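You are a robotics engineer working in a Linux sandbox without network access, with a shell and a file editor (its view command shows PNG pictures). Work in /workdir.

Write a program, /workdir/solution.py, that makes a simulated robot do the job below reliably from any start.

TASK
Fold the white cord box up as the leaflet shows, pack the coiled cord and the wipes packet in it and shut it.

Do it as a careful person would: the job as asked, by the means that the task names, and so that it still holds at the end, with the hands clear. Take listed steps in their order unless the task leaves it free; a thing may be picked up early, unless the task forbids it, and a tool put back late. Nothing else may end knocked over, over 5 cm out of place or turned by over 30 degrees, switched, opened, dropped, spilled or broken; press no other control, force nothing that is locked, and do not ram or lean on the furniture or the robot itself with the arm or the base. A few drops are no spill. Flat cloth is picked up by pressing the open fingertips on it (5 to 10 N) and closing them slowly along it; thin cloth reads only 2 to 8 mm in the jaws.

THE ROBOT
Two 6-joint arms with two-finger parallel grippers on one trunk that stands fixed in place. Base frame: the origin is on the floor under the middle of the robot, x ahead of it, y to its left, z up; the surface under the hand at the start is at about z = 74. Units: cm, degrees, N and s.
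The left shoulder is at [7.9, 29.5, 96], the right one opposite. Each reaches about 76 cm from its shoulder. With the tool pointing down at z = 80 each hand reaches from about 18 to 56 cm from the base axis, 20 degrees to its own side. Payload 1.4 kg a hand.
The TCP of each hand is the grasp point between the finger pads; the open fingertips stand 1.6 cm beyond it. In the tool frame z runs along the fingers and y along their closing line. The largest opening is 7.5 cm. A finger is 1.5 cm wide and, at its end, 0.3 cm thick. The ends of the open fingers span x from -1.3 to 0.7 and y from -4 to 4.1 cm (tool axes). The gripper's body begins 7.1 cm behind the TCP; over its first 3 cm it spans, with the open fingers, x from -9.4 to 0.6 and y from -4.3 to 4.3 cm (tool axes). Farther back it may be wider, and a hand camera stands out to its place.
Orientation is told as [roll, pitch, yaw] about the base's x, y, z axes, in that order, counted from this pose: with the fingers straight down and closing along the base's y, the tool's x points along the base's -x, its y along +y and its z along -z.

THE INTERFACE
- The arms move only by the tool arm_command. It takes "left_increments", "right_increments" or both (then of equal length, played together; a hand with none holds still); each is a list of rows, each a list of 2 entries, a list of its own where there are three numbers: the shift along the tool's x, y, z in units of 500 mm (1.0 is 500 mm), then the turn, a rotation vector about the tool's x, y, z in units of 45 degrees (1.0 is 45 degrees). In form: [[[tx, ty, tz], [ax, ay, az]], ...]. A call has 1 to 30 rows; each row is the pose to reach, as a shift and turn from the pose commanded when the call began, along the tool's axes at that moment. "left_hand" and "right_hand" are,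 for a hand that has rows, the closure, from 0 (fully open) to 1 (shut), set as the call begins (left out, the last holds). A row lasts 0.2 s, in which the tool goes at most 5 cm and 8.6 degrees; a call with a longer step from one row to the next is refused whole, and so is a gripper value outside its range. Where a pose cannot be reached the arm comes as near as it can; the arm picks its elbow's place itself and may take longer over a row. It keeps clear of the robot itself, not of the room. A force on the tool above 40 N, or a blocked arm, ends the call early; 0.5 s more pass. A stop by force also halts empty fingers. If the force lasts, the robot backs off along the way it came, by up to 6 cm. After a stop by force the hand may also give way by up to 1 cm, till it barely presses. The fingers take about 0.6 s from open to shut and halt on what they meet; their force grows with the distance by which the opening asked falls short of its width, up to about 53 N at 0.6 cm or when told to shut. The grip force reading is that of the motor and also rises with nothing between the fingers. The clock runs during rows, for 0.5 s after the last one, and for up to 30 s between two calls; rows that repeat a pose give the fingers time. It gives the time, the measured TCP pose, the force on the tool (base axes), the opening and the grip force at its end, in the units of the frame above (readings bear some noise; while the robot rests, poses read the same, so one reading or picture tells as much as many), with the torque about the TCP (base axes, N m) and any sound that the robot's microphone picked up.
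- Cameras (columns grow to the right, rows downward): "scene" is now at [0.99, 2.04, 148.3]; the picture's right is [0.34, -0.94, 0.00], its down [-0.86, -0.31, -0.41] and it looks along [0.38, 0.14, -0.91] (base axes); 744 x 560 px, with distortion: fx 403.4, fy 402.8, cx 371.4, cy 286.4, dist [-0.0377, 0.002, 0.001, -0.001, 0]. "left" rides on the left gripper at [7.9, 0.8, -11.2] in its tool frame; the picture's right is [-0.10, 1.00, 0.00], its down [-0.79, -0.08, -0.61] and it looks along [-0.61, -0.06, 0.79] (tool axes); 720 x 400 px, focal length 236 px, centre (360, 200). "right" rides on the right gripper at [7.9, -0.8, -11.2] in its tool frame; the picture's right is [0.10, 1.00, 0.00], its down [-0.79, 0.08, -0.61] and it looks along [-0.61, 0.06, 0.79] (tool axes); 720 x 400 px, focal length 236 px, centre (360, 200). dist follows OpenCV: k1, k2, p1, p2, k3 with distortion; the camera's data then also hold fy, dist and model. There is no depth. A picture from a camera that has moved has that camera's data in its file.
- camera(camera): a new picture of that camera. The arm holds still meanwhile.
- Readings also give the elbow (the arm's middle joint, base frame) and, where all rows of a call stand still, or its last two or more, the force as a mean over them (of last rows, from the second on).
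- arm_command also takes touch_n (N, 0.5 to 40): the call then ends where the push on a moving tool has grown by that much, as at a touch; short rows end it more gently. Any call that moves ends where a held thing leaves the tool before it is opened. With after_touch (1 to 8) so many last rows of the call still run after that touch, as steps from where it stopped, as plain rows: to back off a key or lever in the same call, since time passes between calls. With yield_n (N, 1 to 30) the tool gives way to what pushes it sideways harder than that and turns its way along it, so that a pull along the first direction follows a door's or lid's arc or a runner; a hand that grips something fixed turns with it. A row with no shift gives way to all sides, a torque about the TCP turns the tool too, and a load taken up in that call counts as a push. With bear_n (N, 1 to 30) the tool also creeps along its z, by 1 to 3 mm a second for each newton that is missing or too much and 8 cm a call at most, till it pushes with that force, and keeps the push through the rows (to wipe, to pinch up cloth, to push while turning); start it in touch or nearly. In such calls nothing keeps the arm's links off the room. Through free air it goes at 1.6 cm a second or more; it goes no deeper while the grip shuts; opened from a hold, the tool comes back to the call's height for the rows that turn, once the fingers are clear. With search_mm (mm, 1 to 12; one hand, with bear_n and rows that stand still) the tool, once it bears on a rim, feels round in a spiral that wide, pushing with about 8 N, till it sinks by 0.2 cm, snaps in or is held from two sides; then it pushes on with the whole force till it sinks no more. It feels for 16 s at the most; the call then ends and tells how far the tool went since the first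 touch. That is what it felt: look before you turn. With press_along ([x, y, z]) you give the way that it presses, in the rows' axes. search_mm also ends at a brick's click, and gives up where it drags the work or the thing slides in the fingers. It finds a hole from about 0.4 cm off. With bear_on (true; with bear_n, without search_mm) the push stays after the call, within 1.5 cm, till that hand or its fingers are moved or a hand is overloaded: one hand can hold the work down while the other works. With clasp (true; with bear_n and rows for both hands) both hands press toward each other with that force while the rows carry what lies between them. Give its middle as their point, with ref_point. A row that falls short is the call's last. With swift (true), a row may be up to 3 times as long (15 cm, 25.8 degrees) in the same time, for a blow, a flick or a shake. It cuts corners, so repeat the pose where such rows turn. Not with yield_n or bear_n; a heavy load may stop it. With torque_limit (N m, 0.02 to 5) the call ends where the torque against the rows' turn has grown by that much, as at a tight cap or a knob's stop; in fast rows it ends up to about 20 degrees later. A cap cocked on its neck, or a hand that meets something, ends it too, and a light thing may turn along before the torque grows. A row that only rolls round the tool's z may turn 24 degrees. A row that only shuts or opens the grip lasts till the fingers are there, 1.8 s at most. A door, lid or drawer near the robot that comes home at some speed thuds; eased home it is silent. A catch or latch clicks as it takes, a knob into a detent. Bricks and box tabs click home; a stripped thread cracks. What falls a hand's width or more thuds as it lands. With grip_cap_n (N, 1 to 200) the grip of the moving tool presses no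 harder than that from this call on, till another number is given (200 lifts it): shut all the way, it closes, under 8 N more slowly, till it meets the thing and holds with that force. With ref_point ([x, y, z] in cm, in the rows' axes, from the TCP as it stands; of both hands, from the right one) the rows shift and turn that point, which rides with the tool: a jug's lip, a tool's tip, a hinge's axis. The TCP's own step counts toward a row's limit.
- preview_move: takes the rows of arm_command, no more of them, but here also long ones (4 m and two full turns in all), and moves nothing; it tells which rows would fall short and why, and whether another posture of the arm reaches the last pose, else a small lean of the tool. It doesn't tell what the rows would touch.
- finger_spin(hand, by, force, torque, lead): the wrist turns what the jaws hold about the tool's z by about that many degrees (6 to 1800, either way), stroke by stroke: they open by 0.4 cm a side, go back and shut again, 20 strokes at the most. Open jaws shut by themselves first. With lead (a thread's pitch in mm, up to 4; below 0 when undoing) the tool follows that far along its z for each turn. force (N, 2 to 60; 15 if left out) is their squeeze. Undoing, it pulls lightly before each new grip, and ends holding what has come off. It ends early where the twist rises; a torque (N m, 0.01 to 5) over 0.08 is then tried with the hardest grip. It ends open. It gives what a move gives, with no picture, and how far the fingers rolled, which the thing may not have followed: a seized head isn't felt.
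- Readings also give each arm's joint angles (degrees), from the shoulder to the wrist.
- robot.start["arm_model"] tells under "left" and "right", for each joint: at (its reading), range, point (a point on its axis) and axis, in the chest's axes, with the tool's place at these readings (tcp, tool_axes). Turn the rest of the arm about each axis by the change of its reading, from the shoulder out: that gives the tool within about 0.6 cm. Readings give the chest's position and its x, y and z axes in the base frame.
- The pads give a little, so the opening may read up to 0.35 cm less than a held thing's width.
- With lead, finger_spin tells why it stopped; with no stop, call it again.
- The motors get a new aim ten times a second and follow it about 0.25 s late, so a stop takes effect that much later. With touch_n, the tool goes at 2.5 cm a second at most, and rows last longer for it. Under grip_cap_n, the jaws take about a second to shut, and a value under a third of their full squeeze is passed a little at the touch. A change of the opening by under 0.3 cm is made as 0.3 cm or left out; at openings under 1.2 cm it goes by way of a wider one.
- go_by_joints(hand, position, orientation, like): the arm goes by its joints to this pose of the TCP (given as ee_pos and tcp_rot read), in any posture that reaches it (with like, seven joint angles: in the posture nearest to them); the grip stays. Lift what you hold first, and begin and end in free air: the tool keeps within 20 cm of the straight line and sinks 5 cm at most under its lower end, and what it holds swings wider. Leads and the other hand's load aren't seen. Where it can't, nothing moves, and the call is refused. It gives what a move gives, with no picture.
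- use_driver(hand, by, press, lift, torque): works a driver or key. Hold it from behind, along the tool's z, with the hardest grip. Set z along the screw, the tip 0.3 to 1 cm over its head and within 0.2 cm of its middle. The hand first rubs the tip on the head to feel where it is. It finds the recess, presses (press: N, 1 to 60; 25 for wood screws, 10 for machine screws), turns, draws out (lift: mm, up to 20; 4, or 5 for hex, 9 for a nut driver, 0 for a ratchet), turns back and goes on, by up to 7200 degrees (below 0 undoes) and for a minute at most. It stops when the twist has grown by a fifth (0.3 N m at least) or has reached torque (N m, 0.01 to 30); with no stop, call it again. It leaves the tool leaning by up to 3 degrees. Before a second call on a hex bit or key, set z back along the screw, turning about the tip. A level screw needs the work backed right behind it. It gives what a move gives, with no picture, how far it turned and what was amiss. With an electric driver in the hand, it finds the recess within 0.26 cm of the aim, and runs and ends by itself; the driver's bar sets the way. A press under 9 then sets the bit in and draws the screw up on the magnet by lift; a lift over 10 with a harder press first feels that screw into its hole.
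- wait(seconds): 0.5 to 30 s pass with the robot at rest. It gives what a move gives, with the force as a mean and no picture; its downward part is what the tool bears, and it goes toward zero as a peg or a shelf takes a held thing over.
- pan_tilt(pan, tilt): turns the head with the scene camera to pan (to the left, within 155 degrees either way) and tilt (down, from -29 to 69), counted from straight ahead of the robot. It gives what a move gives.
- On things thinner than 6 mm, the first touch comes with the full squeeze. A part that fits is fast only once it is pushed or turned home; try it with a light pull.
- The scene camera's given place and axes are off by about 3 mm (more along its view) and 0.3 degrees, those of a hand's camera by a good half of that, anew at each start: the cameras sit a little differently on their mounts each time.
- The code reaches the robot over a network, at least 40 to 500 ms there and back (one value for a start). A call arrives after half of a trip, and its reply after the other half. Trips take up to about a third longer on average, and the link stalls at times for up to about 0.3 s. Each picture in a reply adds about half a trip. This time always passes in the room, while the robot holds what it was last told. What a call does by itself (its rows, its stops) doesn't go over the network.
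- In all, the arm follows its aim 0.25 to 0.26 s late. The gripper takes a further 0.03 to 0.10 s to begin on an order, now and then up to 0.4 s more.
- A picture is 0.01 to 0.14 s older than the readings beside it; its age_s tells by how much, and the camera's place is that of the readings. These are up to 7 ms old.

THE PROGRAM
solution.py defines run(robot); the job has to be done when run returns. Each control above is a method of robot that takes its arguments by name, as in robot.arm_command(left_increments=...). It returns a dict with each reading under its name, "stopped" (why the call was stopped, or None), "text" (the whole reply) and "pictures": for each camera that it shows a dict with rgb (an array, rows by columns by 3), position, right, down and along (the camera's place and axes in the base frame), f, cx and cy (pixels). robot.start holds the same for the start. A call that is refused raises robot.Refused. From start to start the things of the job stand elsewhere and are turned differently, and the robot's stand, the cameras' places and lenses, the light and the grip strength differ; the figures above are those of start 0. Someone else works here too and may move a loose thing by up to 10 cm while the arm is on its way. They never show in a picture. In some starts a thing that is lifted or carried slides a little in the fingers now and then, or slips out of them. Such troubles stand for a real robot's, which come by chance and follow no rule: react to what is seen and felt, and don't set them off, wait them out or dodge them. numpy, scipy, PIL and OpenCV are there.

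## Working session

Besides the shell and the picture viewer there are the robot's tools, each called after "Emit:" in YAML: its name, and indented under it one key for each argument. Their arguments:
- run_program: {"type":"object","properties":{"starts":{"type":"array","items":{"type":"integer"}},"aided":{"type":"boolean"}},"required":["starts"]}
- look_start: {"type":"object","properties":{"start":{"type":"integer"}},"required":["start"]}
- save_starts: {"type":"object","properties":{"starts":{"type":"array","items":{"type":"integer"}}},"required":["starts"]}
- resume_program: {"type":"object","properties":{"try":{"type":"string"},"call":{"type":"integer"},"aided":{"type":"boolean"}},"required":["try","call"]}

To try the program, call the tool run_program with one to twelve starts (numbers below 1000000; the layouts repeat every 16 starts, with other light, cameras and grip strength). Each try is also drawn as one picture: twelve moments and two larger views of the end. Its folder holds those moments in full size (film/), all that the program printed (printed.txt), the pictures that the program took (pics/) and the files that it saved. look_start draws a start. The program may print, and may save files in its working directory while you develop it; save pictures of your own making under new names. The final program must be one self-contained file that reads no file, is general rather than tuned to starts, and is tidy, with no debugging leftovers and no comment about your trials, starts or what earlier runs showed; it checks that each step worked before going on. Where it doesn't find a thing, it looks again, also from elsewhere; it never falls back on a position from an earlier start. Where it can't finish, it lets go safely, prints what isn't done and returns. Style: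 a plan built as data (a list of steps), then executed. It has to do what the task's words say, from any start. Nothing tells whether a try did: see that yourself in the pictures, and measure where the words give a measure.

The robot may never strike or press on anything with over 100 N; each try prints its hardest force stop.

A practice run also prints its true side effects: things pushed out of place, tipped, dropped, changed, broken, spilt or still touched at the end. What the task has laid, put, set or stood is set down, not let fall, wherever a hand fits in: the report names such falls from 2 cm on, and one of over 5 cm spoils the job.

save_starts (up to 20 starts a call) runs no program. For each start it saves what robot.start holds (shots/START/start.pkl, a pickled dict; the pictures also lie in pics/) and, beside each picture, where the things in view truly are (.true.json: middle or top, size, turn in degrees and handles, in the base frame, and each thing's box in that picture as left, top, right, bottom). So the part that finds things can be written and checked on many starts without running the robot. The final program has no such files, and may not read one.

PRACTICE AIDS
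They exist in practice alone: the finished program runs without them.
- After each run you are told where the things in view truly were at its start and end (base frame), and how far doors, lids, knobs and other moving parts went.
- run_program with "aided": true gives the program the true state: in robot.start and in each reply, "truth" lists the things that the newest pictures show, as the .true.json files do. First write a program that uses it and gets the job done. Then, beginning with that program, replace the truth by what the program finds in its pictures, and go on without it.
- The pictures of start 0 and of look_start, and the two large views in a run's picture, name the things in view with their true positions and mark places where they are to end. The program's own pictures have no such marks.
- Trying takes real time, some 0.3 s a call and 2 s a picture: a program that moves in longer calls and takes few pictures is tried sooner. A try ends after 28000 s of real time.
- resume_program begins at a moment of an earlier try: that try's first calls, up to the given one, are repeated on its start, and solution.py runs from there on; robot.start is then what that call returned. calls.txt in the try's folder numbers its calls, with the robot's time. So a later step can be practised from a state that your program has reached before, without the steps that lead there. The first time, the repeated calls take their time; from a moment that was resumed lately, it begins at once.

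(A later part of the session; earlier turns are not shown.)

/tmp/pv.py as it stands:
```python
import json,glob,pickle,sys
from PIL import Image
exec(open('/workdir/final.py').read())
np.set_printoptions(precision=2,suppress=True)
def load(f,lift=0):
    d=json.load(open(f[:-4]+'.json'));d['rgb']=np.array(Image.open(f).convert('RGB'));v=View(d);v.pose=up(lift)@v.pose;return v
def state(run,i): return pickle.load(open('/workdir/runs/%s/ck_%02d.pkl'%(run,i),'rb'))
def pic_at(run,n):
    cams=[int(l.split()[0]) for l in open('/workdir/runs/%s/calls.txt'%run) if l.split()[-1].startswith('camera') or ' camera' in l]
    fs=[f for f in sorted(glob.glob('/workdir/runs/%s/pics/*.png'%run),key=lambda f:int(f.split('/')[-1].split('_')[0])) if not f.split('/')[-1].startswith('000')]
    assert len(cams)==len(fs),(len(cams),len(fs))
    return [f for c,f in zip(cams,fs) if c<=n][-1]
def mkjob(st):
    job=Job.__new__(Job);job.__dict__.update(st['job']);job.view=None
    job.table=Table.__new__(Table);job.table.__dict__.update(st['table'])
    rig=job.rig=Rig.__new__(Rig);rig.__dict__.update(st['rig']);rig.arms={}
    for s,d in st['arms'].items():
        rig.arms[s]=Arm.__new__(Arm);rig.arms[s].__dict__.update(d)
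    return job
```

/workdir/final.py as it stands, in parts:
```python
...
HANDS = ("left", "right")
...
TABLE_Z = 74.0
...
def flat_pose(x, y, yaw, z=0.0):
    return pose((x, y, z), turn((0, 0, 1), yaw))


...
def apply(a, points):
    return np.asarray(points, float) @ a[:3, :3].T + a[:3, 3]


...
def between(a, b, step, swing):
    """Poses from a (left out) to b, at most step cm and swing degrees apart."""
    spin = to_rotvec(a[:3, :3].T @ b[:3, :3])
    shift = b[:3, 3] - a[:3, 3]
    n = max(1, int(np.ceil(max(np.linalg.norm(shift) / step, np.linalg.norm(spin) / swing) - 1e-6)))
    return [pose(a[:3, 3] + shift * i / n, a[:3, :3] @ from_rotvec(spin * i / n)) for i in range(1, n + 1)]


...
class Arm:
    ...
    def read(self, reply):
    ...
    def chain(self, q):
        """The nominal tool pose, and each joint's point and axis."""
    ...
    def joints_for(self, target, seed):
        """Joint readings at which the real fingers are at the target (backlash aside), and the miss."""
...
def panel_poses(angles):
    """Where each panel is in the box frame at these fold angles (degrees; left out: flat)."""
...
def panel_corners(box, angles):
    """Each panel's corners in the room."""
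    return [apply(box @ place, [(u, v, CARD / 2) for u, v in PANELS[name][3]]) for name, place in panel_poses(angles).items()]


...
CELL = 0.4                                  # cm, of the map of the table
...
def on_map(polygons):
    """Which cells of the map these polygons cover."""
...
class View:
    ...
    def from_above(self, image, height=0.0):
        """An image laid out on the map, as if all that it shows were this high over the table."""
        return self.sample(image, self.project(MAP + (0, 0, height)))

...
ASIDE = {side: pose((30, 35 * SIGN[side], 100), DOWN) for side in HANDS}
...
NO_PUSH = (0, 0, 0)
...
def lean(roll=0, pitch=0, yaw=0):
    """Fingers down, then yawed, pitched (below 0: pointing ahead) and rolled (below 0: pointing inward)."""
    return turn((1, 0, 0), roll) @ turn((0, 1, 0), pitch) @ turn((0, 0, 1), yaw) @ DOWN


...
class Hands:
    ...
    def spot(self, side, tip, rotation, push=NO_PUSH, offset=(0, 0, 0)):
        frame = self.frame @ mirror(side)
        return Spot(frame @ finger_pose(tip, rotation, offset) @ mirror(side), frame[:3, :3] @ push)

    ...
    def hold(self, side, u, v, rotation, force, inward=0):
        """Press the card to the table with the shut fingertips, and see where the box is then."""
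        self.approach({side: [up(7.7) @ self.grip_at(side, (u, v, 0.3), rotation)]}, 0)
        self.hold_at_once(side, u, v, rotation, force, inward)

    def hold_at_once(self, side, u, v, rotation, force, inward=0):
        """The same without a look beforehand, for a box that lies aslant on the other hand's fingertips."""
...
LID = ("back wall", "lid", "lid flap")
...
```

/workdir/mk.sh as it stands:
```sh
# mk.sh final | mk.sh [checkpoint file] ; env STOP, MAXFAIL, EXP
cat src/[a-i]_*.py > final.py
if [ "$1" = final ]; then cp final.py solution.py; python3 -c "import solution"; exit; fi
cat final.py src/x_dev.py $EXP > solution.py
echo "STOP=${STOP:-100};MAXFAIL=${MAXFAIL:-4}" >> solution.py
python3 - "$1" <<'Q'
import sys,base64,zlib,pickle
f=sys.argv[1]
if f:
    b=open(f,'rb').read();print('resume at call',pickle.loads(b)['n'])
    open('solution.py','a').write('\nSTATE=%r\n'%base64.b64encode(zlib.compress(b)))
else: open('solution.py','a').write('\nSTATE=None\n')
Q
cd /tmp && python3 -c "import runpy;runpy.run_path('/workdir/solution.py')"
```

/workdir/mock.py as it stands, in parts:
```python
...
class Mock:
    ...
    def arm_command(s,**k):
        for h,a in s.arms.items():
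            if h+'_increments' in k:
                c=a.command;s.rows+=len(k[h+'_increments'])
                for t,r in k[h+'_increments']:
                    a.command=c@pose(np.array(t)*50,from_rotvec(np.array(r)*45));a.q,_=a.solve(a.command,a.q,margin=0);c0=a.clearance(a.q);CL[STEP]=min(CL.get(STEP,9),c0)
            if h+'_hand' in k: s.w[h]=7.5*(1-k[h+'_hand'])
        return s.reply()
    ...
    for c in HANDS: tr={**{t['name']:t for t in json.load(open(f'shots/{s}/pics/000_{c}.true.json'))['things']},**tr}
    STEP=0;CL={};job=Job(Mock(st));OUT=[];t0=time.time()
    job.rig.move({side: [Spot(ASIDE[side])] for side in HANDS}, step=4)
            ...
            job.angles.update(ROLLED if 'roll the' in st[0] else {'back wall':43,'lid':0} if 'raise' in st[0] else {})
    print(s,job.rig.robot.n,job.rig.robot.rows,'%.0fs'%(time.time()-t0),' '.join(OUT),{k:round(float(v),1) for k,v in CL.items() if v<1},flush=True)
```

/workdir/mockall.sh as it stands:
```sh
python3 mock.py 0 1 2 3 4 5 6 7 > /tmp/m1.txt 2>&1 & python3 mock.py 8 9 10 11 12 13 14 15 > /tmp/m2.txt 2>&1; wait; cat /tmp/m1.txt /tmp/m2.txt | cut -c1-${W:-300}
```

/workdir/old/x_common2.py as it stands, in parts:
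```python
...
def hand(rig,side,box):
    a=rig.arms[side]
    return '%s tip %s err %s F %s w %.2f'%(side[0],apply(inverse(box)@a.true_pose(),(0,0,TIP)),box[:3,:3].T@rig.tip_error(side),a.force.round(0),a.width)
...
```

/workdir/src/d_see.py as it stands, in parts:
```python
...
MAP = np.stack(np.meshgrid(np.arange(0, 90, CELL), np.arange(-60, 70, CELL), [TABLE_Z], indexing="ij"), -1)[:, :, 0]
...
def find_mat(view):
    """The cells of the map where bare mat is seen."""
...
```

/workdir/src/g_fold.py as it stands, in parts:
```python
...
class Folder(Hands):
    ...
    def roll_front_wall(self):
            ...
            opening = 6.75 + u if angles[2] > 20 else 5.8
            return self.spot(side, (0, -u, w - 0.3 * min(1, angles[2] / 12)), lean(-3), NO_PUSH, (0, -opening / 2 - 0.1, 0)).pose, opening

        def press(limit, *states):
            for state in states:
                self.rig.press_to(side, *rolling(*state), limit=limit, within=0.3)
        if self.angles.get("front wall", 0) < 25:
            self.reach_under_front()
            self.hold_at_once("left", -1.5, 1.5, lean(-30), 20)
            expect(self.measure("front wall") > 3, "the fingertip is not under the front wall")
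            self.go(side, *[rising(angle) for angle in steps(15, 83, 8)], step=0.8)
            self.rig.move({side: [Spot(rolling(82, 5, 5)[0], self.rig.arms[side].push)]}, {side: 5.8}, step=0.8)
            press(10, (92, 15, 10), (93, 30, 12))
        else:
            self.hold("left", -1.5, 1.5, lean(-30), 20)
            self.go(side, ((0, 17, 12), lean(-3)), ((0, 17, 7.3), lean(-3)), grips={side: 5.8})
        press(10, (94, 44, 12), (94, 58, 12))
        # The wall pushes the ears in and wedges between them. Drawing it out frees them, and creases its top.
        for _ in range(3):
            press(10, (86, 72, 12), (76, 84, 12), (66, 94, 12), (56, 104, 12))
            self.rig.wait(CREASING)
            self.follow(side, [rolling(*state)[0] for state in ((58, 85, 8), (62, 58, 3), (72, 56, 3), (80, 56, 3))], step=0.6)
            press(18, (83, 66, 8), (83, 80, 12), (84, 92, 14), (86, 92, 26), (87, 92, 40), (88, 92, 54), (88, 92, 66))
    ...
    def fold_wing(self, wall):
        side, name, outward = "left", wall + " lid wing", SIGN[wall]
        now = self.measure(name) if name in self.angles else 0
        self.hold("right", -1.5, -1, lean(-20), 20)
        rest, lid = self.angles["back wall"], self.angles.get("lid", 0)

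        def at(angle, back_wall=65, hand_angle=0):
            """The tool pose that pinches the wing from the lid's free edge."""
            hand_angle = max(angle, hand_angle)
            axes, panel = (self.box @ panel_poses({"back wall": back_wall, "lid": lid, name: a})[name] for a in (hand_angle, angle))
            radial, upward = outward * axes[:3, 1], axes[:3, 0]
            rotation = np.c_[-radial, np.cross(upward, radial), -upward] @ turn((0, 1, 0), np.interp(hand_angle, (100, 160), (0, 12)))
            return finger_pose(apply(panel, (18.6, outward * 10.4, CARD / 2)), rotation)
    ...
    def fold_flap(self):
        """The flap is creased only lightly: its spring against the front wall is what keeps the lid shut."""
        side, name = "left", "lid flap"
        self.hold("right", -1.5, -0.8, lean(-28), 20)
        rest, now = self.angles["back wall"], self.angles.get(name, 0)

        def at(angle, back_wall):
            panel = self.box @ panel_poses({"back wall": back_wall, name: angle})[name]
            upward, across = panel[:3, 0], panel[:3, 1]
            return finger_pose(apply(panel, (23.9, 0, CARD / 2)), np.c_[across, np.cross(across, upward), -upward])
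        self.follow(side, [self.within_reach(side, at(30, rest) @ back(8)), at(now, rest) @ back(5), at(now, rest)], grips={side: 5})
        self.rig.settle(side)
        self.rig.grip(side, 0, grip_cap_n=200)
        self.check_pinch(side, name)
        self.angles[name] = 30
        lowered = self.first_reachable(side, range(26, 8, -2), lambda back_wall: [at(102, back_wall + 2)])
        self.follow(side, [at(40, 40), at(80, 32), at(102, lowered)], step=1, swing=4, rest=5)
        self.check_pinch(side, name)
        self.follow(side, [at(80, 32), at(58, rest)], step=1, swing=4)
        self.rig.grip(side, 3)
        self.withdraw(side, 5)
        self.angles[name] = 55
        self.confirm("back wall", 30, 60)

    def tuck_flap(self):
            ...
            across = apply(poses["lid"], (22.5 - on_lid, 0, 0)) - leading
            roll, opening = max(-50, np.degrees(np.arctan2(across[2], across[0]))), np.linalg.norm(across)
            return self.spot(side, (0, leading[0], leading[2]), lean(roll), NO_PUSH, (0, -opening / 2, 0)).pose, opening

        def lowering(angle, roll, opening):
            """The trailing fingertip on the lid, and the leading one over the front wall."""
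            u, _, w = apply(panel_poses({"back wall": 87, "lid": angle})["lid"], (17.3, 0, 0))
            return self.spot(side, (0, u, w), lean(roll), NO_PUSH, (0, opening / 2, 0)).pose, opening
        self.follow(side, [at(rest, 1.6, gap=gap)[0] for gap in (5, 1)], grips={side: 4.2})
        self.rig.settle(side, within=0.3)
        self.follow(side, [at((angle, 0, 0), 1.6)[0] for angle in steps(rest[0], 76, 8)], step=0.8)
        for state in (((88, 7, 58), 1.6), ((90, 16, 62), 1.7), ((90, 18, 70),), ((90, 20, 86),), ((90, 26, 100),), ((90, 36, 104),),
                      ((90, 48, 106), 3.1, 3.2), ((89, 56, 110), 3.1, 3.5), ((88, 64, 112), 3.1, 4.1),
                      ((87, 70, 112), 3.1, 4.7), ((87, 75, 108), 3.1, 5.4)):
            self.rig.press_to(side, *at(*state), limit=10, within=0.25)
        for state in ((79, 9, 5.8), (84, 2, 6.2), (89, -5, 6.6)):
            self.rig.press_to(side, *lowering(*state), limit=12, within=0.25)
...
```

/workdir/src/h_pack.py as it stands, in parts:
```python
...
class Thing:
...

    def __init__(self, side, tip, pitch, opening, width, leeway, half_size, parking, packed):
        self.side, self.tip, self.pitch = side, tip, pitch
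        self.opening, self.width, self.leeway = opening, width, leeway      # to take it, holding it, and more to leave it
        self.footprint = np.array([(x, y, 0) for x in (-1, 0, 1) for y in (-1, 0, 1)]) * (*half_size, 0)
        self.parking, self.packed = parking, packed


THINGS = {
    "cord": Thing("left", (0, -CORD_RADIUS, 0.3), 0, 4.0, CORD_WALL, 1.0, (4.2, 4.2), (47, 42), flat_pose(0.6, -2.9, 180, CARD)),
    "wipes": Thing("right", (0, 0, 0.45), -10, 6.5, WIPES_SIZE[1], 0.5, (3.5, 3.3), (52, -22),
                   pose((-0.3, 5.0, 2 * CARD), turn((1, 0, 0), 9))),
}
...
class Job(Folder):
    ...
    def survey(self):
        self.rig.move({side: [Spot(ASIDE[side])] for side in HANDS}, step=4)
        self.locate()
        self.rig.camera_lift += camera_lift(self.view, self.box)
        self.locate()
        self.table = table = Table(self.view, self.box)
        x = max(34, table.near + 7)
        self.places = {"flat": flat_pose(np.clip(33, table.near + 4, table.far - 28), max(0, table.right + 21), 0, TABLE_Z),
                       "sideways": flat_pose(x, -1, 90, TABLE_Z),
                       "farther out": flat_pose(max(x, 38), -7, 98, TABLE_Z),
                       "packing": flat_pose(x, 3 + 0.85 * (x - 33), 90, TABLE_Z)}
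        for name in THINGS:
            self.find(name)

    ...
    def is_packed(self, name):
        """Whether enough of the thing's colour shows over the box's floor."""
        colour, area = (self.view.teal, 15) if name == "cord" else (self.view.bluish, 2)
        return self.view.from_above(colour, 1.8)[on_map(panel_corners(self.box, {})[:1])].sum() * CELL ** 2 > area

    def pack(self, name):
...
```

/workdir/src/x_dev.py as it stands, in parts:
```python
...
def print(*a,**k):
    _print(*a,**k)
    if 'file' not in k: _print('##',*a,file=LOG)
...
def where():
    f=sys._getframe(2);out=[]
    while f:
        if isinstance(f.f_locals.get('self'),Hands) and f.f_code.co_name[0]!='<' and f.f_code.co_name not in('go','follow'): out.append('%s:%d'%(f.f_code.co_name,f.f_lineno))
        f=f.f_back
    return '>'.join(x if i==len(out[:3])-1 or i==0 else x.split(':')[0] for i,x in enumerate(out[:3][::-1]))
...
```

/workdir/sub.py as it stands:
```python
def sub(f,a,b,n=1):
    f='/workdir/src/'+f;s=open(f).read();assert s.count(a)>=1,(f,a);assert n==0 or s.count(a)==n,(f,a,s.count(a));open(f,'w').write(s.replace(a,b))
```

View /workdir/runs/073_start18/film.png

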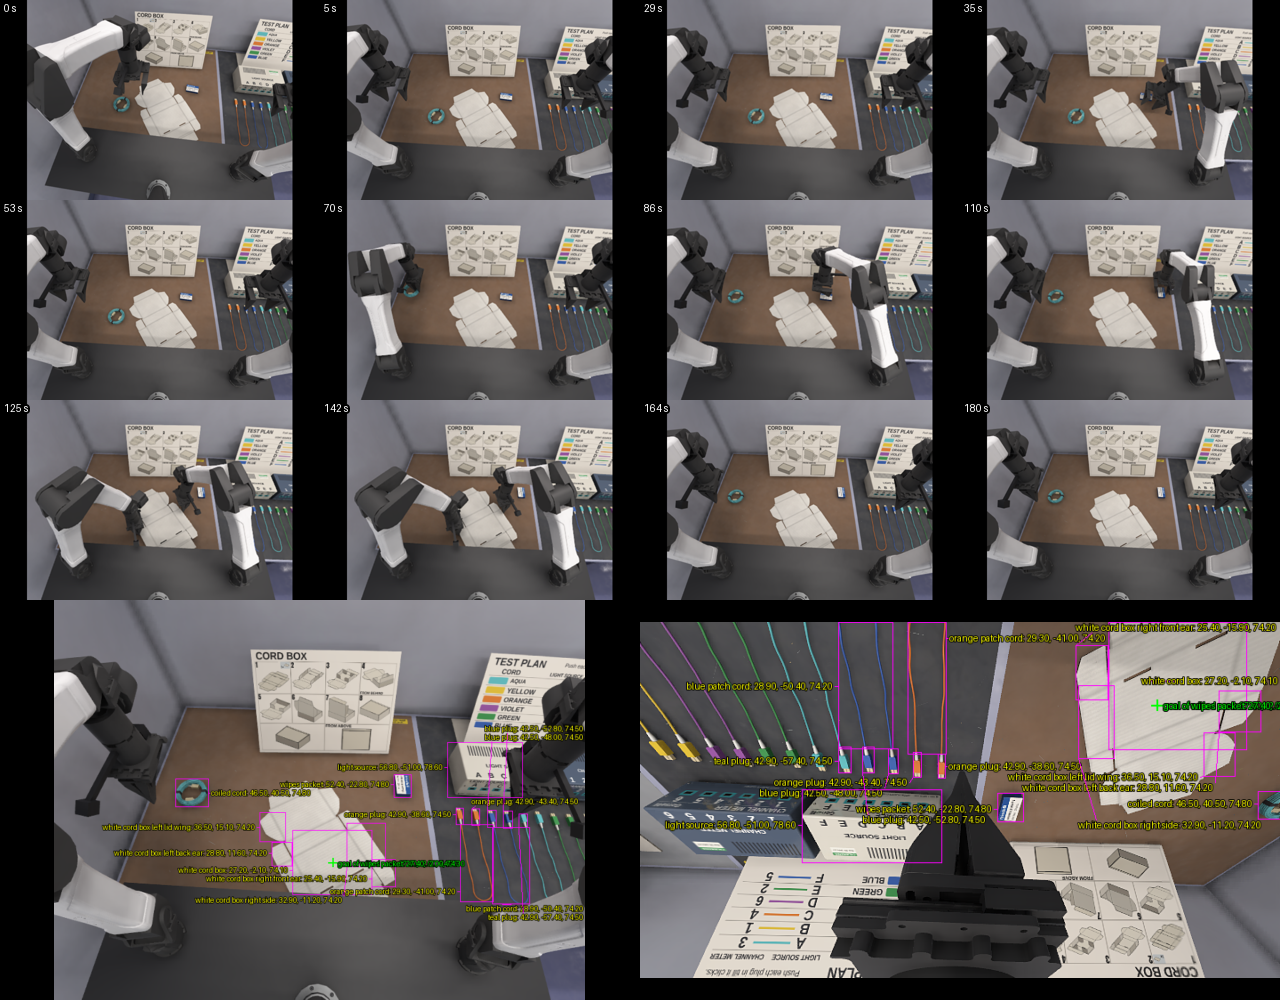

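```bash
cd /workdir; f() { sed 's/ t0//g; s/p(0 0 0) //g; s/arrange:[0-9]*>//; s/[LR]s[0-9]* //g; s/[LR][fb][0-9]* //g; s/F[0-9]* T[0-9]* I[0-9]* //g' | cut -c1-210; }; awk '/==== step 17/,/==== end 17/' runs/073_start17/log.txt | f | sed -n '10,48p'; echo;  awk '/==== step 19/,/==== end 19/' runs/073_start22/log.txt | f | head -22; grep -n "^WIPES\|^CORD" src/*.py
```

```text
591 pack:1528>pick_up:1493  r(19.9 31.0 0.3) e(-0.0 0.2 -0.1) w4.14 | Lw92 Rw89 P53 | 33.7 4.5 74.1 y90.1 C(36.4 4.8 75.1 y-16) W(53.4 -26.0 74.8 y-1)
592 pack:1528>pick_up:1493  r(19.9 31.0 0.3) e(-0.0 0.2 -0.1) w4.14 | Lw92 Rw89 P53 | 33.7 4.5 74.1 y90.1 C(36.4 4.8 75.1 y-16) W(53.4 -26.0 74.8 y-1)
593 pick_up:1496>rise>retreat:946  r(20.4 31.0 7.6) e(0.5 0.1 -0.4) w4.14 | Lw92 Rw89 P53 | 33.7 4.5 74.1 y90.0 C(36.4 4.8 75.1 y-16) W(53.8 -26.0 81.9 y-1)
594 pack:1529>aside:973  r(-3.2 39.5 24.4) e(0.5 0.1 0.1) w4.14 | B39 Lw92 Rw89 P53 | 33.7 4.5 74.1 y90.0 C(36.4 4.8 75.1 y-16) W(30.4 -34.8 99.0 y0 t8)
595 LOC 33.7 4.4 y90.0 B40 D-1 Lw91 Rw89 P52 || B39 Lw92 Rw89 P53 | 33.7 4.5 74.1 y90.0 C(36.4 4.8 75.1 y-16) W(30.0 -34.8 99.1 y1 t9)
596 pack:1532>put_down>come_over:965  r(-5.1 0.3 7.8) e(-0.2 0.0 -0.3) w4.14 | B39 Lw92 Rw89 P53 | 33.7 4.5 74.1 y90.0 C(36.4 4.8 75.1 y-16) W(28.2 4.2 82.5 y91 t8)
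597 pack:1532>put_down:1507  r(-4.9 0.3 8.0) e(0.0 0.0 -0.1) w4.14 | B39 Lw92 Rw89 P53 | 33.7 4.5 74.1 y90.0 C(36.4 4.8 75.1 y-16) W(28.3 4.2 82.6 y91 t8)
598 pack:1532>put_down:1508  r(-5.1 0.5 0.9) e(-0.1 0.2 -0.1) w4.14 | B39 Lw92 Rw89 P53 | 33.7 4.5 74.1 y90.0 C(36.4 4.8 75.1 y-16) W(28.3 4.1 75.6 y91 t9)
599 pack:1532>put_down>release:1514  r(-4.9 0.4 0.8) e(-0.0 0.1 -0.2) w4.74 | B39 Lw92 Rw89 P53 | 33.7 4.5 74.1 y90.0 C(36.4 4.7 75.1 y-16) W(28.3 4.2 75.1 y91)
600 release:1515>rise>retreat:946  r(-4.7 0.1 7.7) e(0.2 -0.2 -0.3) w4.74 | B39 Lw92 Rw89 P53 | 33.7 4.5 74.1 y90.0
601 pack:1532>put_down>aside:973  r(-3.5 39.3 23.9) e(0.2 -0.1 -0.5) w4.74 | B39 Lw92 Rw89 P53 | 33.7 4.5 74.1 y90.0 C(36.4 4.7 75.1 y-17) W(28.2 4.2 75.1 y91)
602 LOC 33.7 4.3 y89.9 B39 D0 Lw91 Rw89 P52 || B39 Lw92 Rw89 P53 | 33.7 4.5 74.1 y90.0 C(36.4 4.7 75.1 y-17) W(28.2 4.2 75.1 y91)
## Could not pack the wipes: the wipes did not end in the box.
603 let_go:1573>aside:973  l(-3.7 30.9 24.5) e(-0.0 0.2 0.1) w2.63 r(-3.7 39.3 24.0) e(-0.1 -0.0 -0.3) w4.74 | B39 Lw92 Rw89 P53 | 33.7 4.5 74.1 y90.0
==== end 17 False B39 Lw92 Rw89 P53 | 33.7 4.5 74.1 y90.0 C(36.4 4.7 75.1 y-17) W(28.2 4.2 75.1 y91)
==== step 17 pack the wipes call 603 t 2034
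604 LOC 33.7 4.3 y89.9 B39 D-0 Lw91 Rw89 P52 || B39 Lw92 Rw89 P53 | 33.7 4.5 74.1 y90.0 C(36.4 4.7 75.1 y-17) W(28.2 4.2 75.1 y91)
604 THING wipes None ||  33.7 4.5 74.1 y90.0 C(36.4 4.7 75.1 y-17) W(28.2 4.2 75.1 y91)
606 THING wipes 28.2 4.1 y89 ||  33.7 4.5 74.1 y90.0 C(36.4 4.7 75.1 y-17) W(28.2 4.2 75.1 y91)
607 pack:1528>pick_up>come_over:965  r(-5.9 0.7 6.9) e(-0.4 0.5 -0.6) w6.55 | B39 Lw92 P53 | 33.7 4.5 74.1 y90.0 C(36.4 4.7 75.1 y-17) W(28.2 4.2 75.1 y91)
608 pack:1528>pick_up:1482  r(-5.9 0.7 6.9) e(-0.4 0.4 -0.6) w6.55 | B39 Lw92 P53 | 33.7 4.5 74.1 y90.0 C(36.4 4.7 75.1 y-17) W(28.2 4.2 75.1 y91)
610 THING wipes 28.3 1.7 y91 ||  33.7 4.5 74.1 y90.0 C(36.4 4.7 75.1 y-17) W(28.2 4.2 75.1 y91)
611 pack:1528>pick_up:1482  r(-5.5 3.1 6.9) e(-0.2 0.5 -0.6) w6.55 | B39 Lw92 P53 | 33.7 4.5 74.1 y90.0 C(36.4 4.7 75.1 y-17) W(28.2 4.2 75.1 y91)
613 THING wipes 28.3 1.9 y91 ||  33.7 4.5 74.1 y90.0 C(36.4 4.7 75.1 y-17) W(28.2 4.2 75.1 y91)
614 pack:1528>pick_up:1490  r(-5.6 3.2 3.1) e(-0.3 0.8 -0.4) w6.55 | B39 Lw92 P53 | 33.7 4.5 74.1 y90.0 C(36.4 4.7 75.1 y-17) W(28.2 4.2 75.1 y91)
615 pack:1528>pick_up:1491  r(-5.1 2.1 3.4) e(0.2 -0.3 -0.1) w6.55 | B39 Lw92 P53 | 33.7 4.5 74.1 y90.0 C(36.4 4.7 75.1 y-17) W(28.2 4.2 75.1 y91)
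616 pack:1528>pick_up:1491  r(-5.4 2.3 3.5) e(-0.0 -0.1 0.1) w6.55 | B39 Lw92 P53 | 33.7 4.5 74.1 y90.0 C(36.4 4.7 75.1 y-17) W(28.2 4.2 75.1 y91)
617 pack:1528>pick_up:1492  r(-5.7 2.7 0.3) e(-0.3 0.3 -0.1) w6.55 | B39 Lw92 P53 | 33.7 4.5 74.1 y90.0 C(36.4 4.7 75.1 y-17) W(28.2 4.2 75.1 y91)
618 pack:1528>pick_up:1493  r(-5.6 2.5 0.3) e(-0.3 0.1 -0.1) w4.44 | B39 Lw92 P53 | 33.9 4.5 74.1 y90.4 C(36.5 4.8 75.1 y-16) W(27.7 4.2 75.1 y90)
619 pack:1528>pick_up:1493  r(-5.6 2.5 0.3) e(-0.3 0.1 -0.1) w4.44 | B39 Lw92 P53 | 33.9 4.5 74.1 y90.4 C(36.5 4.8 75.1 y-16) W(27.7 4.2 75.1 y90)
620 pick_up:1496>rise>retreat:946  r(-5.6 2.4 7.7) e(-0.3 0.0 -0.3) w4.40 | B39 Lw92 P53 | 33.7 4.5 81.2 y90.4 t2 C(36.4 4.8 82.0 y-16 t2) W(27.6 4.1 82.4 y90 t1)
621 pack:1529>aside:973  r(-3.3 39.2 23.7) e(0.3 -0.1 -0.6) w4.40 | B39 Lw92 Rw89 P53 | 32.6 -41.0 96.7 y-0.6 t10 C(33.0 -43.7 97.5 y-107 t10) W(32.5 -34.8 98.1 y0 t10)
## Could not pack the wipes: the box is not to be seen.
629 let_go:1563  r(-3.7 39.3 23.9) e(0.0 0.0 0.0) w4.40 | B39 Lw92 Rw89 P53 | 32.3 -41.0 96.8 y-0.4 t11
630 let_go:1563  r(-3.7 39.3 23.9) e(0.0 0.0 0.0) w4.40 | B39 Lw92 Rw89 P53 | 32.3 -41.0 96.8 y-0.4 t11
631 let_go:1564>aside:973  r(-3.6 39.2 24.2) e(0.0 -0.1 -0.2) w4.40 | B39 Lw92 Rw89 P53 | 32.4 -40.8 97.0 y0.2 t11
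632 let_go:1565>come_over:965  r(-6.1 2.8 7.0) e(-0.7 0.4 -0.4) w4.40 | B39 Lw92 P53 | 33.4 4.4 80.4 y91.6 t4
633 let_go:1566  r(-6.0 2.8 0.5) e(-0.6 0.4 0.1) w4.44 | B39 Lw92 P53 | 33.5 4.6 74.3 y92.4 t1
634 let_go:1567>release:1514  r(-5.7 2.4 0.3) e(-0.4 0.0 -0.1) w6.44 | B39 Lw92 P53 | 33.6 4.7 74.1 y92.1

==== step 19 shut the lid call 590 t 1943
591 LOC 38.7 7.6 y89.6 B38 D-1 Lw89 Rw89 P53 || B38 Lw90 Rw89 P52 | 38.4 7.5 74.1 y89.7 C(41.0 7.4 75.1 y159) W(33.3 6.7 75.1 y89)
592 shut_lid:1299>tuck_flap>approach:977  r(-4.6 8.0 7.6) e(-1.1 1.0 -1.4) w0.00 | B38 Lw90 P52 | 38.4 7.5 74.1 y89.8
593 LOC 38.7 7.5 y89.7 B38 D-0 Lw89 Rw90 P52 || B38 Lw90 P52 | 38.4 7.5 74.1 y89.8 C(41.0 7.4 75.1 y159) W(33.3 6.7 75.1 y89)
594 shut_lid:1299>tuck_flap:1263  r(-4.0 6.1 5.5) e(-0.5 0.3 -0.5) w0.00 | B38 Lw90 P52 | 38.4 7.5 74.1 y89.8
595 shut_lid:1299>tuck_flap:1264  r(-3.5 5.9 5.8) e(0.0 0.0 -0.2) w0.00 | B38 Lw90 P52 | 38.4 7.5 74.1 y89.8
596 shut_lid:1299>tuck_flap:1264  r(-3.4 5.8 6.1) e(0.1 -0.0 0.1) w0.00 | B38 Lw90 P52 | 38.4 7.5 74.1 y89.8
597 shut_lid:1299>tuck_flap:1265  r(-3.6 6.0 4.8) e(-0.1 0.2 -0.3) p(0 0 -8) w0.00 | B38 Lw90 P52 | 38.4 7.5 74.1 y89.8
   STOP 598 stopped in row 9 (left hand): the arm was blocked; the commanded pose is now the measured one
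598 shut_lid:1299>tuck_flap:1280  l(-2.5 26.1 12.6) e(-2.5 4.2 2.7) w4.18 | B38 Lw90 P52 | 38.4 7.5 74.1 y89.8
## Could not shut the lid: a move was cut short: stopped in row 9 (left hand): the arm was blocked; the commanded pose is now the measured one.
599 let_go:1571  l(-2.5 26.2 12.7) e(-0.0 0.1 0.1) w7.48 | B38 Lw90 P52 | 38.4 7.5 74.1 y89.8
600 let_go:1572>withdraw>retreat:946  l(-4.4 26.4 17.3) e(-2.2 -3.8 -0.9) w7.48 | B38 Lw90 P52 | 38.4 7.5 74.1 y89.8
601 let_go:1572>withdraw>retreat:946  r(-3.5 12.0 8.4) e(0.1 0.1 -0.4) w0.00 | Lw90 Rw89 P52 | 38.4 7.5 74.1 y89.7
602 aside:971>rise>retreat:946  l(-4.6 26.3 18.2) e(-2.4 -3.9 -0.8) w7.48 | Lw90 Rw89 P52 | 38.4 7.5 74.1 y89.7
   STOP 603 stopped in row 2 (left hand): the arm was blocked; the commanded pose is now the measured one
603 let_go:1573>aside:973  l(-4.5 26.8 19.6) e(4.3 -0.6 -4.7) w7.48 r(-3.7 13.0 8.8) e(4.7 -29.6 -15.5) w0.00 | Lw90 Rw89 P52 | 38.4 7.5 74.1 y89.7
## Could not let go: a move was cut short: stopped in row 2 (left hand): the arm was blocked; the commanded pose is now the measured one.
604 let_go:1571  l(-4.5 26.4 18.8) e(-0.0 -0.3 -0.8) w7.48 | Lw90 Rw89 P52 | 38.4 7.5 74.1 y89.7
## Could not let go: the left arm cannot reach [34.5 35.8 95.7].
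605 let_go:1571  l(-4.5 26.4 18.8) e(0.0 0.0 0.0) w7.48 | Lw90 Rw89 P52 | 38.4 7.5 74.1 y89.7
## Could not let go: the left arm cannot reach [34.6 35.5 94.9].
src/d_see.py:7:CORD_RADIUS, CORD_WALL = 3.8, 1.6           # of the coil's middle line, and its thickness
src/d_see.py:8:WIPES_SIZE = np.array([7.0, 4.2, 1.7])
src/h_pack.py:26:CORD_LIMIT = -3.25                          # with its middle any nearer to the right side, the cord lies under the lid's wing
```

View /workdir/runs/073_start22/film.png

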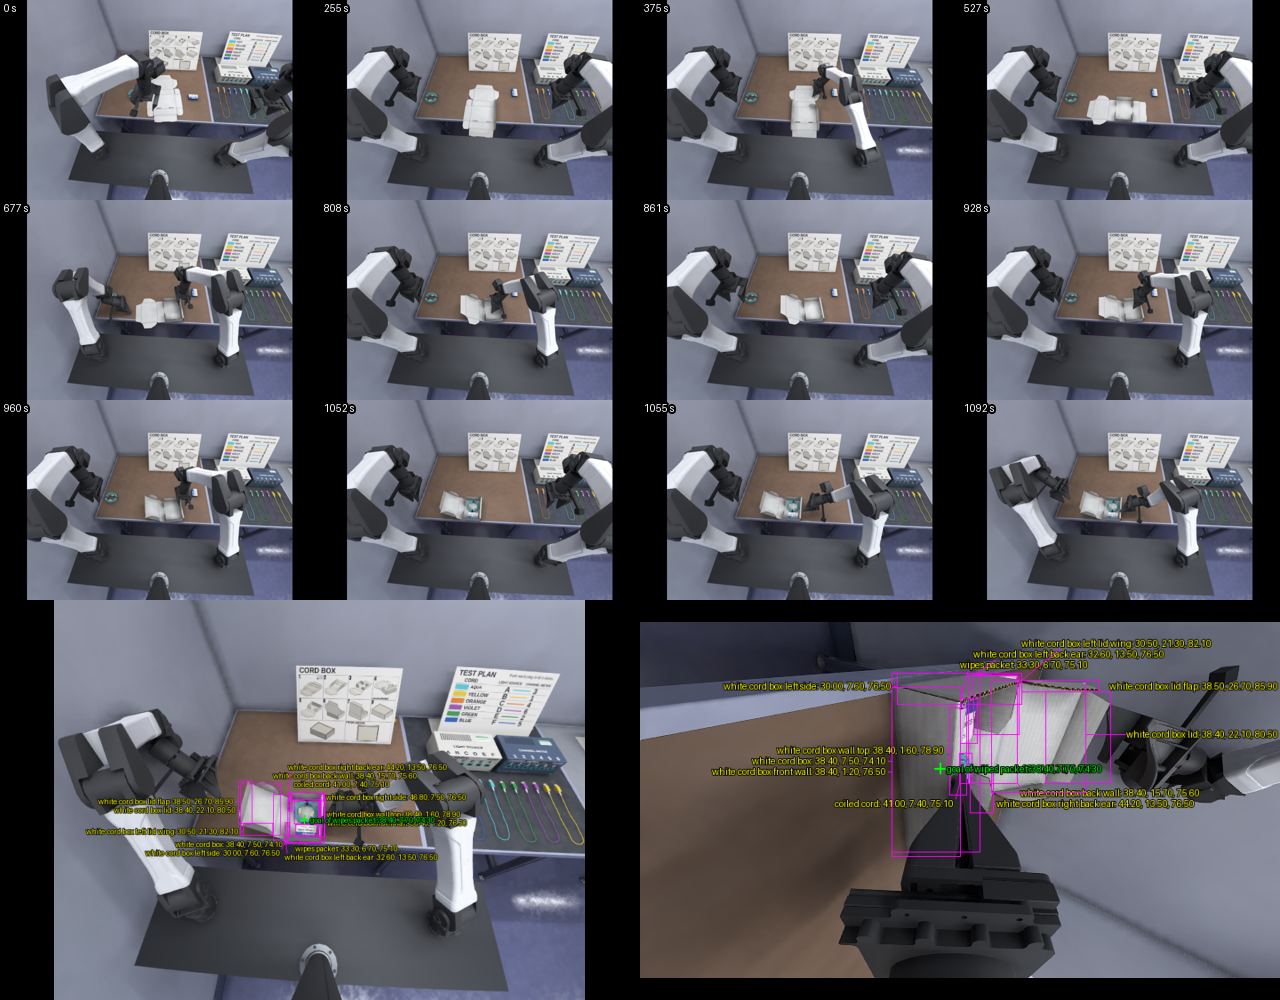

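```bash
cd /workdir; cat > /tmp/t.py <<'E'
exec(open('/tmp/pv.py').read())
for run,i in (('073_start22',19),('073_start22',119),('073_start46',19)):
    job=mkjob(state(run,i));a=job.rig.arms['left']
    print(a.q.round(),a.chain(a.q)[1].round().tolist(),a.chain(a.q)[0][:3,3], a.force)
    if i==19:
        self=job;side='left';rest = np.array([self.angles.get(name, 0) for name in LID])
        def at(angles, on_flap=3.1, on_lid=2.9, gap=-0.35):
            poses = panel_poses(dict(zip(LID, np.maximum(angles, rest))))
            leading = apply(poses["lid flap"], (22.5 + on_flap, 0, -gap))
            across = apply(poses["lid"], (22.5 - on_lid, 0, 0)) - leading
            roll, opening = max(-50, np.degrees(np.arctan2(across[2], across[0]))), np.linalg.norm(across)
            return self.spot(side, (0, leading[0], leading[2]), lean(roll), NO_PUSH, (0, -opening / 2, 0)).pose, opening
        q=a.aim
        for t in between(ASIDE['left'],at(rest,1.6,gap=5)[0],2.5,6)+[at(rest,1.6,gap=1)[0]]:
            q=a.joints_for(t,q)[0];print('  ',t[:3,3],q.round(),a.chain(q)[1][2:5].round().tolist())
E
python3 /tmp/t.py
```

```text
[-12.   2.  98.  78.  90.  -5.] [[6.0, 30.0, 92.0], [8.0, 30.0, 96.0], [9.0, 31.0, 122.0], [33.0, 36.0, 124.0], [37.0, 37.0, 117.0], [34.0, 36.0, 113.0]] [29.78 35.41 99.94] [ 0.4 -0.7 -2. ]
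   [30.99 35.08 98.18] [-14.   5. 100.  75.  84.  -8.] [[10.0, 31.0, 122.0], [35.0, 37.0, 122.0], [39.0, 38.0, 114.0]]
   [31.97 35.16 96.37] [-16.   9. 100.  73.  79. -11.] [[12.0, 32.0, 122.0], [36.0, 39.0, 120.0], [40.0, 40.0, 112.0]]
   [32.96 35.24 94.55] [-19.  14. 100.  71.  74. -14.] [[14.0, 33.0, 122.0], [37.0, 41.0, 117.0], [40.0, 42.0, 110.0]]
   [33.94 35.33 92.73] [-21.  18.  99.  70.  69. -17.] [[16.0, 34.0, 121.0], [39.0, 42.0, 115.0], [41.0, 43.0, 107.0]]
   [34.93 35.41 90.91] [-22.  24.  97.  69.  64. -19.] [[18.0, 35.0, 120.0], [40.0, 44.0, 112.0], [42.0, 45.0, 104.0]]
   [35.92 35.49 89.1 ] [-24.  30.  95.  69.  60. -22.] [[20.0, 36.0, 119.0], [41.0, 46.0, 110.0], [43.0, 46.0, 102.0]]
   [36.9  35.57 87.28] [-25.  36.  92.  70.  55. -26.] [[22.0, 38.0, 117.0], [43.0, 47.0, 107.0], [44.0, 48.0, 98.0]]
   [37.89 35.65 85.46] [-26.  43.  87.  72.  51. -29.] [[24.0, 39.0, 115.0], [44.0, 49.0, 104.0], [45.0, 49.0, 95.0]]
   [38.87 35.73 83.64] [-27.  51.  82.  75.  47. -33.] [[26.0, 40.0, 113.0], [46.0, 50.0, 100.0], [46.0, 50.0, 92.0]]
   [38.84 30.67 84.89] [-20.  44.  91.  67.  44. -25.] [[25.0, 37.0, 115.0], [45.0, 45.0, 102.0], [46.0, 45.0, 94.0]]
[-23.  34.  83.  89.  59. -30.] [[6.0, 30.0, 92.0], [8.0, 31.0, 96.0], [22.0, 37.0, 118.0], [44.0, 46.0, 112.0], [44.0, 46.0, 103.0], [41.0, 43.0, 102.0]] [34.28 34.61 92.87] [ 3.7  1.6 -0.6]
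[-14.   2.  98.  78.  87. -16.] [[6.0, 30.0, 92.0], [8.0, 30.0, 96.0], [9.0, 31.0, 122.0], [33.0, 37.0, 124.0], [37.0, 38.0, 117.0], [34.0, 37.0, 113.0]] [ 30.11  36.22 100.07] [-4.6 -0.9 -2.4]
   [30.42 34.65 98.27] [-16.   3. 101.  75.  82. -18.] [[9.0, 31.0, 122.0], [33.0, 38.0, 123.0], [37.0, 39.0, 115.0]]
   [30.84 34.29 96.55] [-18.   5. 103.  72.  77. -20.] [[10.0, 31.0, 122.0], [34.0, 39.0, 121.0], [38.0, 40.0, 113.0]]
   [31.27 33.94 94.82] [-20.   8. 105.  70.  71. -23.] [[11.0, 32.0, 122.0], [35.0, 40.0, 118.0], [38.0, 42.0, 111.0]]
   [31.69 33.59 93.09] [-22.  11. 106.  68.  67. -25.] [[13.0, 33.0, 122.0], [35.0, 42.0, 116.0], [39.0, 43.0, 108.0]]
   [32.11 33.23 91.36] [-23.  15. 107.  66.  62. -28.] [[14.0, 33.0, 121.0], [36.0, 43.0, 114.0], [39.0, 44.0, 106.0]]
   [32.53 32.88 89.64] [-25.  20. 107.  64.  57. -31.] [[16.0, 35.0, 121.0], [37.0, 44.0, 111.0], [39.0, 45.0, 103.0]]
   [32.95 32.53 87.91] [-26.  25. 107.  64.  53. -34.] [[18.0, 36.0, 120.0], [38.0, 45.0, 108.0], [39.0, 46.0, 100.0]]
   [33.38 32.18 86.18] [-27.  31. 106.  63.  48. -38.] [[20.0, 37.0, 119.0], [39.0, 46.0, 105.0], [40.0, 47.0, 97.0]]
   [33.8  31.82 84.45] [-28.  37. 104.  64.  44. -41.] [[22.0, 38.0, 117.0], [40.0, 48.0, 102.0], [40.0, 48.0, 93.0]]
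   [33.79 26.77 85.55] [-19.  30. 112.  56.  41. -31.] [[20.0, 35.0, 119.0], [39.0, 42.0, 103.0], [40.0, 42.0, 95.0]]
```

```bash
cd /workdir; sed -n '/^MAP\|^CELL/p;/^def find_mat/,/^def find_cord/p' src/d_see.py; cat > /tmp/t.py <<'E'
exec(open('/tmp/pv.py').read())
import os
ims=[]
for s in range(16):
    v=load('/workdir/shots/%d/pics/000_scene.png'%s)
    m=find_mat(v)
    ys=np.where(m,MAP[...,1],-99)
    per=[ys[np.abs(MAP[...,0]-x)<1].max() for x in (30,35,40,45,50,55,60)]
    print(s,np.round(per))
E
python3 /tmp/t.py
```

```text
CELL = 0.4                                  # cm, of the map of the table
MAP = np.stack(np.meshgrid(np.arange(0, 90, CELL), np.arange(-60, 70, CELL), [TABLE_Z], indexing="ij"), -1)[:, :, 0]
def find_mat(view):
    """The cells of the map where bare mat is seen."""
    mat = ((view.from_above(view.mat) > 0.5) & (MAP[..., 0] > 15)).astype(np.uint8)
    mat = cv2.morphologyEx(cv2.morphologyEx(mat, cv2.MORPH_OPEN, np.ones((3, 3))), cv2.MORPH_CLOSE, np.ones((4, 4)))
    parts = [blob for blob in blobs(mat) if blob.sum() * CELL ** 2 > 60]
    if not parts:
        raise Failure("the mat is not to be seen")
    return np.any(parts, axis=0)


class Table:
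    """The bounds of the mat, and how far ahead of the robot it is free."""

    def __init__(self, view, blank):
        mat = find_mat(view)
        x, y = MAP[mat][:, :2].T
        self.near, self.right = np.percentile(x, 0.3), np.percentile(y, 0.3)
        clear = mat | (distance_to(on_map(panel_corners(blank, {}))) < 0.5)
        ends = np.where(clear, MAP[..., 0], 0).max(axis=0)
        self.far = np.percentile(ends[(MAP[0, :, 1] > -12) & (MAP[0, :, 1] < 25)], 5)
        self.cells = distance_to(on_map([cv2.convexHull(MAP[clear][:, :2].astype(np.float32))[:, 0]])) < 1
0 [52. 51. 51. 51. 51. 51. 51.]
1 [44. 44. 46. 48. 48. 48. 43.]
2 [50. 52. 52. 53. 53. 53. 53.]
3 [50. 51. 52. 56. 57. 57. 57.]
4 [52. 52. 52. 52. 52. 52. 52.]
5 [64. 64. 64. 64. 64. 64. 64.]
6 [-99.  48.  48.  48.  48.  46.  41.]
7 [58. 58. 58. 58. 58. 58. 58.]
8 [64. 64. 64. 64. 64. 57. 58.]
9 [62. 62. 62. 56. 58. 54. 46.]
10 [45. 45. 48. 48. 48. 44. 39.]
11 [49. 49. 49. 49. 49. 49. 49.]
12 [58. 58. 58. 58. 58. 58. 58.]
13 [53. 53. 53. 53. 53. 53. 53.]
14 [53. 56. 58. 58. 58. 58. 58.]
15 [53. 53. 53. 53. 53. 53. 53.]
```

```bash
cd /workdir; cat > /tmp/e.py <<'E'
from sub import sub
sub('h_pack.py','flat_pose(max(x, 38), -7, 98, TABLE_Z)','flat_pose(max(x, 41), -8, 98, TABLE_Z)')
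sub('g_fold.py','''        self.hold("right", -1.5, -1, lean(-20), 20)
        rest, lid''','''        self.hold("right", -1.5, -0.8, lean(-28), 20)
        rest, lid''')
sub('g_fold.py','self.hold_at_once("left", -1.5, 1.5, lean(-30), 20)','self.hold_at_once("left", -1.5, 0.2, lean(-32), 20)')
sub('g_fold.py','self.hold("left", -1.5, 1.5, lean(-30), 20)','self.hold("left", -1.5, 0.2, lean(-32), 20)')
sub('g_fold.py','for gap in (5, 1)]','for gap in (2.2, 1)]')
sub('h_pack.py','''        """Whether enough of the thing's colour shows over the box's floor."""
        colour, area = (self.view.teal, 15) if name == "cord" else (self.view.bluish, 2)
        return self.view.from_above(colour, 1.8)[on_map(panel_corners(self.box, {})[:1])].sum() * CELL ** 2 > area
''','''        """Whether enough of the thing's colour shows over the box's floor, in the last picture or through a hand."""
        floor = on_map(panel_corners(self.box, {})[:1])
        return any(view.from_above(view.teal if name == "cord" else view.bluish, 1.8)[floor].sum() * CELL ** 2 > THINGS[name].shows
                   for view in chain([self.view], map(self.rig.hand_view, HANDS)))
''')
sub('h_pack.py','half_size, parking, packed):','half_size, shows, parking, packed):')
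sub('h_pack.py','        self.parking, self.packed = parking, packed\n','        self.shows = shows                                                  # square cm of its colour, at the least\n        self.parking, self.packed = parking, packed\n')
sub('h_pack.py','(4.2, 4.2), (47, 42)','(4.2, 4.2), 15, (47, 42)')
sub('h_pack.py','(3.5, 3.3), (52, -22)','(3.5, 3.3), 2, (52, -22)')
E
python3 /tmp/e.py 2>&1 || (cp /tmp/e.py e_tmp.py; python3 e_tmp.py; rm e_tmp.py); cat sub.py; bash mk.sh; sed -i "s/CL\[STEP\]=min(CL.get(STEP,9),c0)/CL[STEP]=min(CL.get(STEP,9),c0);YM[STEP]=max(YM.get(STEP,0),a.chain(a.q)[1][:,1].max())/; s/STEP=0;CL={};/STEP=0;CL={};YM={};/; s/if v<1},flush/if v<1},'Y',{k:round(float(v)) for k,v in YM.items() if v>40},flush/" mock.py; time bash mockall.sh
```

```text
def sub(f,a,b,n=1):
    f='/workdir/src/'+f;s=open(f).read();assert s.count(a)>=1,(f,a);assert n==0 or s.count(a)==n,(f,a,s.count(a));open(f,'w').write(s.replace(a,b))
0 410 3142 6s c->[37 42] w->[ 53 -18] carry->[33  0] 0 w->[ 54 -19] c->[37  4] w->[29  4] {3: 0.6} Y {3: 49, 19: 41}
1 398 3043 3s c->[47 42] w->[ 53 -27] carry->[33  0] 0 c->[37  4] w->[29  4] {} Y {19: 41}
2 398 3052 3s c->[47 42] w->[ 53 -18] carry->[33  0] -0 c->[37  4] w->[29  4] {3: 0.9} Y {19: 41}
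3 398 3021 3s c->[47 42] w->[ 53 -20] carry->[33  0] 0 c->[37  4] w->[29  4] {} Y {19: 41}
4 398 3038 3s c->[47 42] w->[ 53 -20] carry->[33  0] -0 c->[37  4] w->[29  4] {} Y {19: 41}
5 399 3030 3s c->[47 42] w->[ 53 -19] carry->[33  0] 0 c->[37  4] w->[29  4] {} Y {19: 41}
6 399 3069 3s c->[47 42] w->[ 54 -22] carry->[34  0] 0 c->[40  7] w->[32  6] {} Y {19: 44}
7 398 3029 3s c->[47 42] w->[ 53 -20] carry->[33  0] 0 c->[37  4] w->[29  4] {} Y {19: 41}
8 420 3147 4s c->[47 42] w->[ 52 -16] carry->[33  1] -0 w->[ 52 -18] w->[ 52 -19] c->[37  4] w->[29  4] {} Y {19: 41}
9 420 3158 4s c->[47 42] w->[ 52 -16] carry->[33  1] -0 w->[ 52 -18] w->[ 52 -19] c->[37  4] w->[29  4] {3: 0.6} Y {19: 41}
10 398 3038 3s c->[47 42] w->[ 54 -26] carry->[33  0] -0 c->[37  4] w->[29  4] {} Y {19: 41}
11 398 3029 3s c->[47 42] w->[ 53 -22] carry->[33  0] 0 c->[37  4] w->[29  4] {} Y {0: 41, 19: 41}
12 398 3027 3s c->[47 42] w->[ 53 -21] carry->[33  0] -0 c->[37  4] w->[29  4] {} Y {19: 41}
13 390 2921 3s c->[47 42] w->[ 53 -22] c->[37  4] w->[29  4] {} Y {0: 45, 19: 41}
14 398 3031 3s c->[47 42] w->[ 53 -18] carry->[33  0] -0 c->[37  4] w->[29  4] {} Y {19: 41}
15 398 3027 3s c->[47 42] w->[ 53 -22] carry->[33  0] -0 c->[37  4] w->[29  4] {} Y {19: 41}
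real	0m29.105s
user	0m55.869s
sys	0m0.161s
```

```bash
cd /workdir; cat > /tmp/t.py <<'E'
exec(open('/tmp/pv.py').read())
job=mkjob(state('073_start22',19));self=job;side='left'
rest = np.array([self.angles.get(name, 0) for name in LID])
def at(angles, on_flap=3.1, on_lid=2.9, gap=-0.35):
    poses = panel_poses(dict(zip(LID, np.maximum(angles, rest))))
    leading = apply(poses["lid flap"], (22.5 + on_flap, 0, -gap))
    across = apply(poses["lid"], (22.5 - on_lid, 0, 0)) - leading
    roll, opening = max(-50, np.degrees(np.arctan2(across[2], across[0]))), np.linalg.norm(across)
    return self.spot(side, (0, leading[0], leading[2]), lean(roll), NO_PUSH, (0, -opening / 2, 0)).pose, opening
def lowering(angle, roll, opening):
    u, _, w = apply(panel_poses({"back wall": 87, "lid": angle})["lid"], (17.3, 0, 0))
    return self.spot(side, (0, u, w), lean(roll), NO_PUSH, (0, opening / 2, 0)).pose, opening
for x,y,h in ((34,3.85,90),(38.7,7.5,90),(38.7,4,90),(38.7,2,90),(38.7,4,84),(38.7,4,96),(37.5,4,90)):
    job.box=flat_pose(x,y,h,TABLE_Z);a=job.rig.arms['left'];q=a.aim;Q=[];Y=[]
    ts=[at(rest,1.6,gap=2.2)[0],at((76,0,0),1.6)[0]]+[at(*s)[0] for s in (((88, 7, 58), 1.6), ((90, 16, 62), 1.7), ((90, 18, 70),), ((90, 20, 86),), ((90, 26, 100),), ((90, 36, 104),),
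                      ((90, 48, 106), 3.1, 3.2), ((89, 56, 110), 3.1, 3.5), ((88, 64, 112), 3.1, 4.1),((87, 70, 112), 3.1, 4.7), ((87, 75, 108), 3.1, 5.4))]+[lowering(*s)[0] for s in ((79, 9, 5.8), (84, 2, 6.2), (89, -5, 6.6))]
    for t in ts:
        q,m=a.joints_for(t,q);Q.append([*q,m]);Y.append(a.chain(q)[1][:,1].max())
    Q=np.array(Q);r=job.rig.arms['right'];qr=r.joints_for(job.spot('right',(-3.5,5.85,5.1),lean(-58)).pose,r.aim)[0]
    print(x,y,h,'min',Q.min(0)[:6].round(),'max',Q.max(0).round(1),'Y %.0f'%max(Y),'r',qr.round())
E
python3 /tmp/t.py
```

```text
34 3.85 90 min [-20.  16.  62.  24.  40. -23.] max [ 47.   54.  119.9  77.5 102.7  54.2   0. ] Y 43 r [ 22.  34. 134. -19.  35.  40.]
38.7 7.5 90 min [-22.  25.  58.  36.  40. -27.] max [ 39.8  56.  106.5  77.8 104.3  46.9   0. ] Y 46 r [ 24.  41. 120. -13.  36.  43.]
38.7 4 90 min [-17.  25.  41.  31.  40. -20.] max [ 42.9  64.7 106.8  85.5 103.6  50.1   0.4] Y 43 r [ 19.  39. 122.  -8.  34.  36.]
38.7 2 90 min [-15.  25.  20.  28.  40. -16.] max [ 44.5  75.1 106.9  85.5 103.3  51.7   5.7] Y 40 r [ 16.  38. 122.  -4.  32.  31.]
38.7 4 84 min [-15.  30.  45.  40.  40. -25.] max [ 43.9  62.6  98.9  83.3 104.7  45.1   0. ] Y 42 r [ 21.  37. 130. -21.  38.  46.]
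38.7 4 96 min [-20.  19.  38.  22.  40. -15.] max [ 41.8  66.6 114.9  85.5 102.5  55.    1.7] Y 43 r [ 18.  42. 113.   6.  31.  25.]
37.5 4 90 min [-18.  22.  48.  29.  40. -21.] max [ 43.8  61.2 110.3  83.3 103.4  51.    0. ] Y 43 r [ 20.  38. 125. -11.  34.  37.]
```

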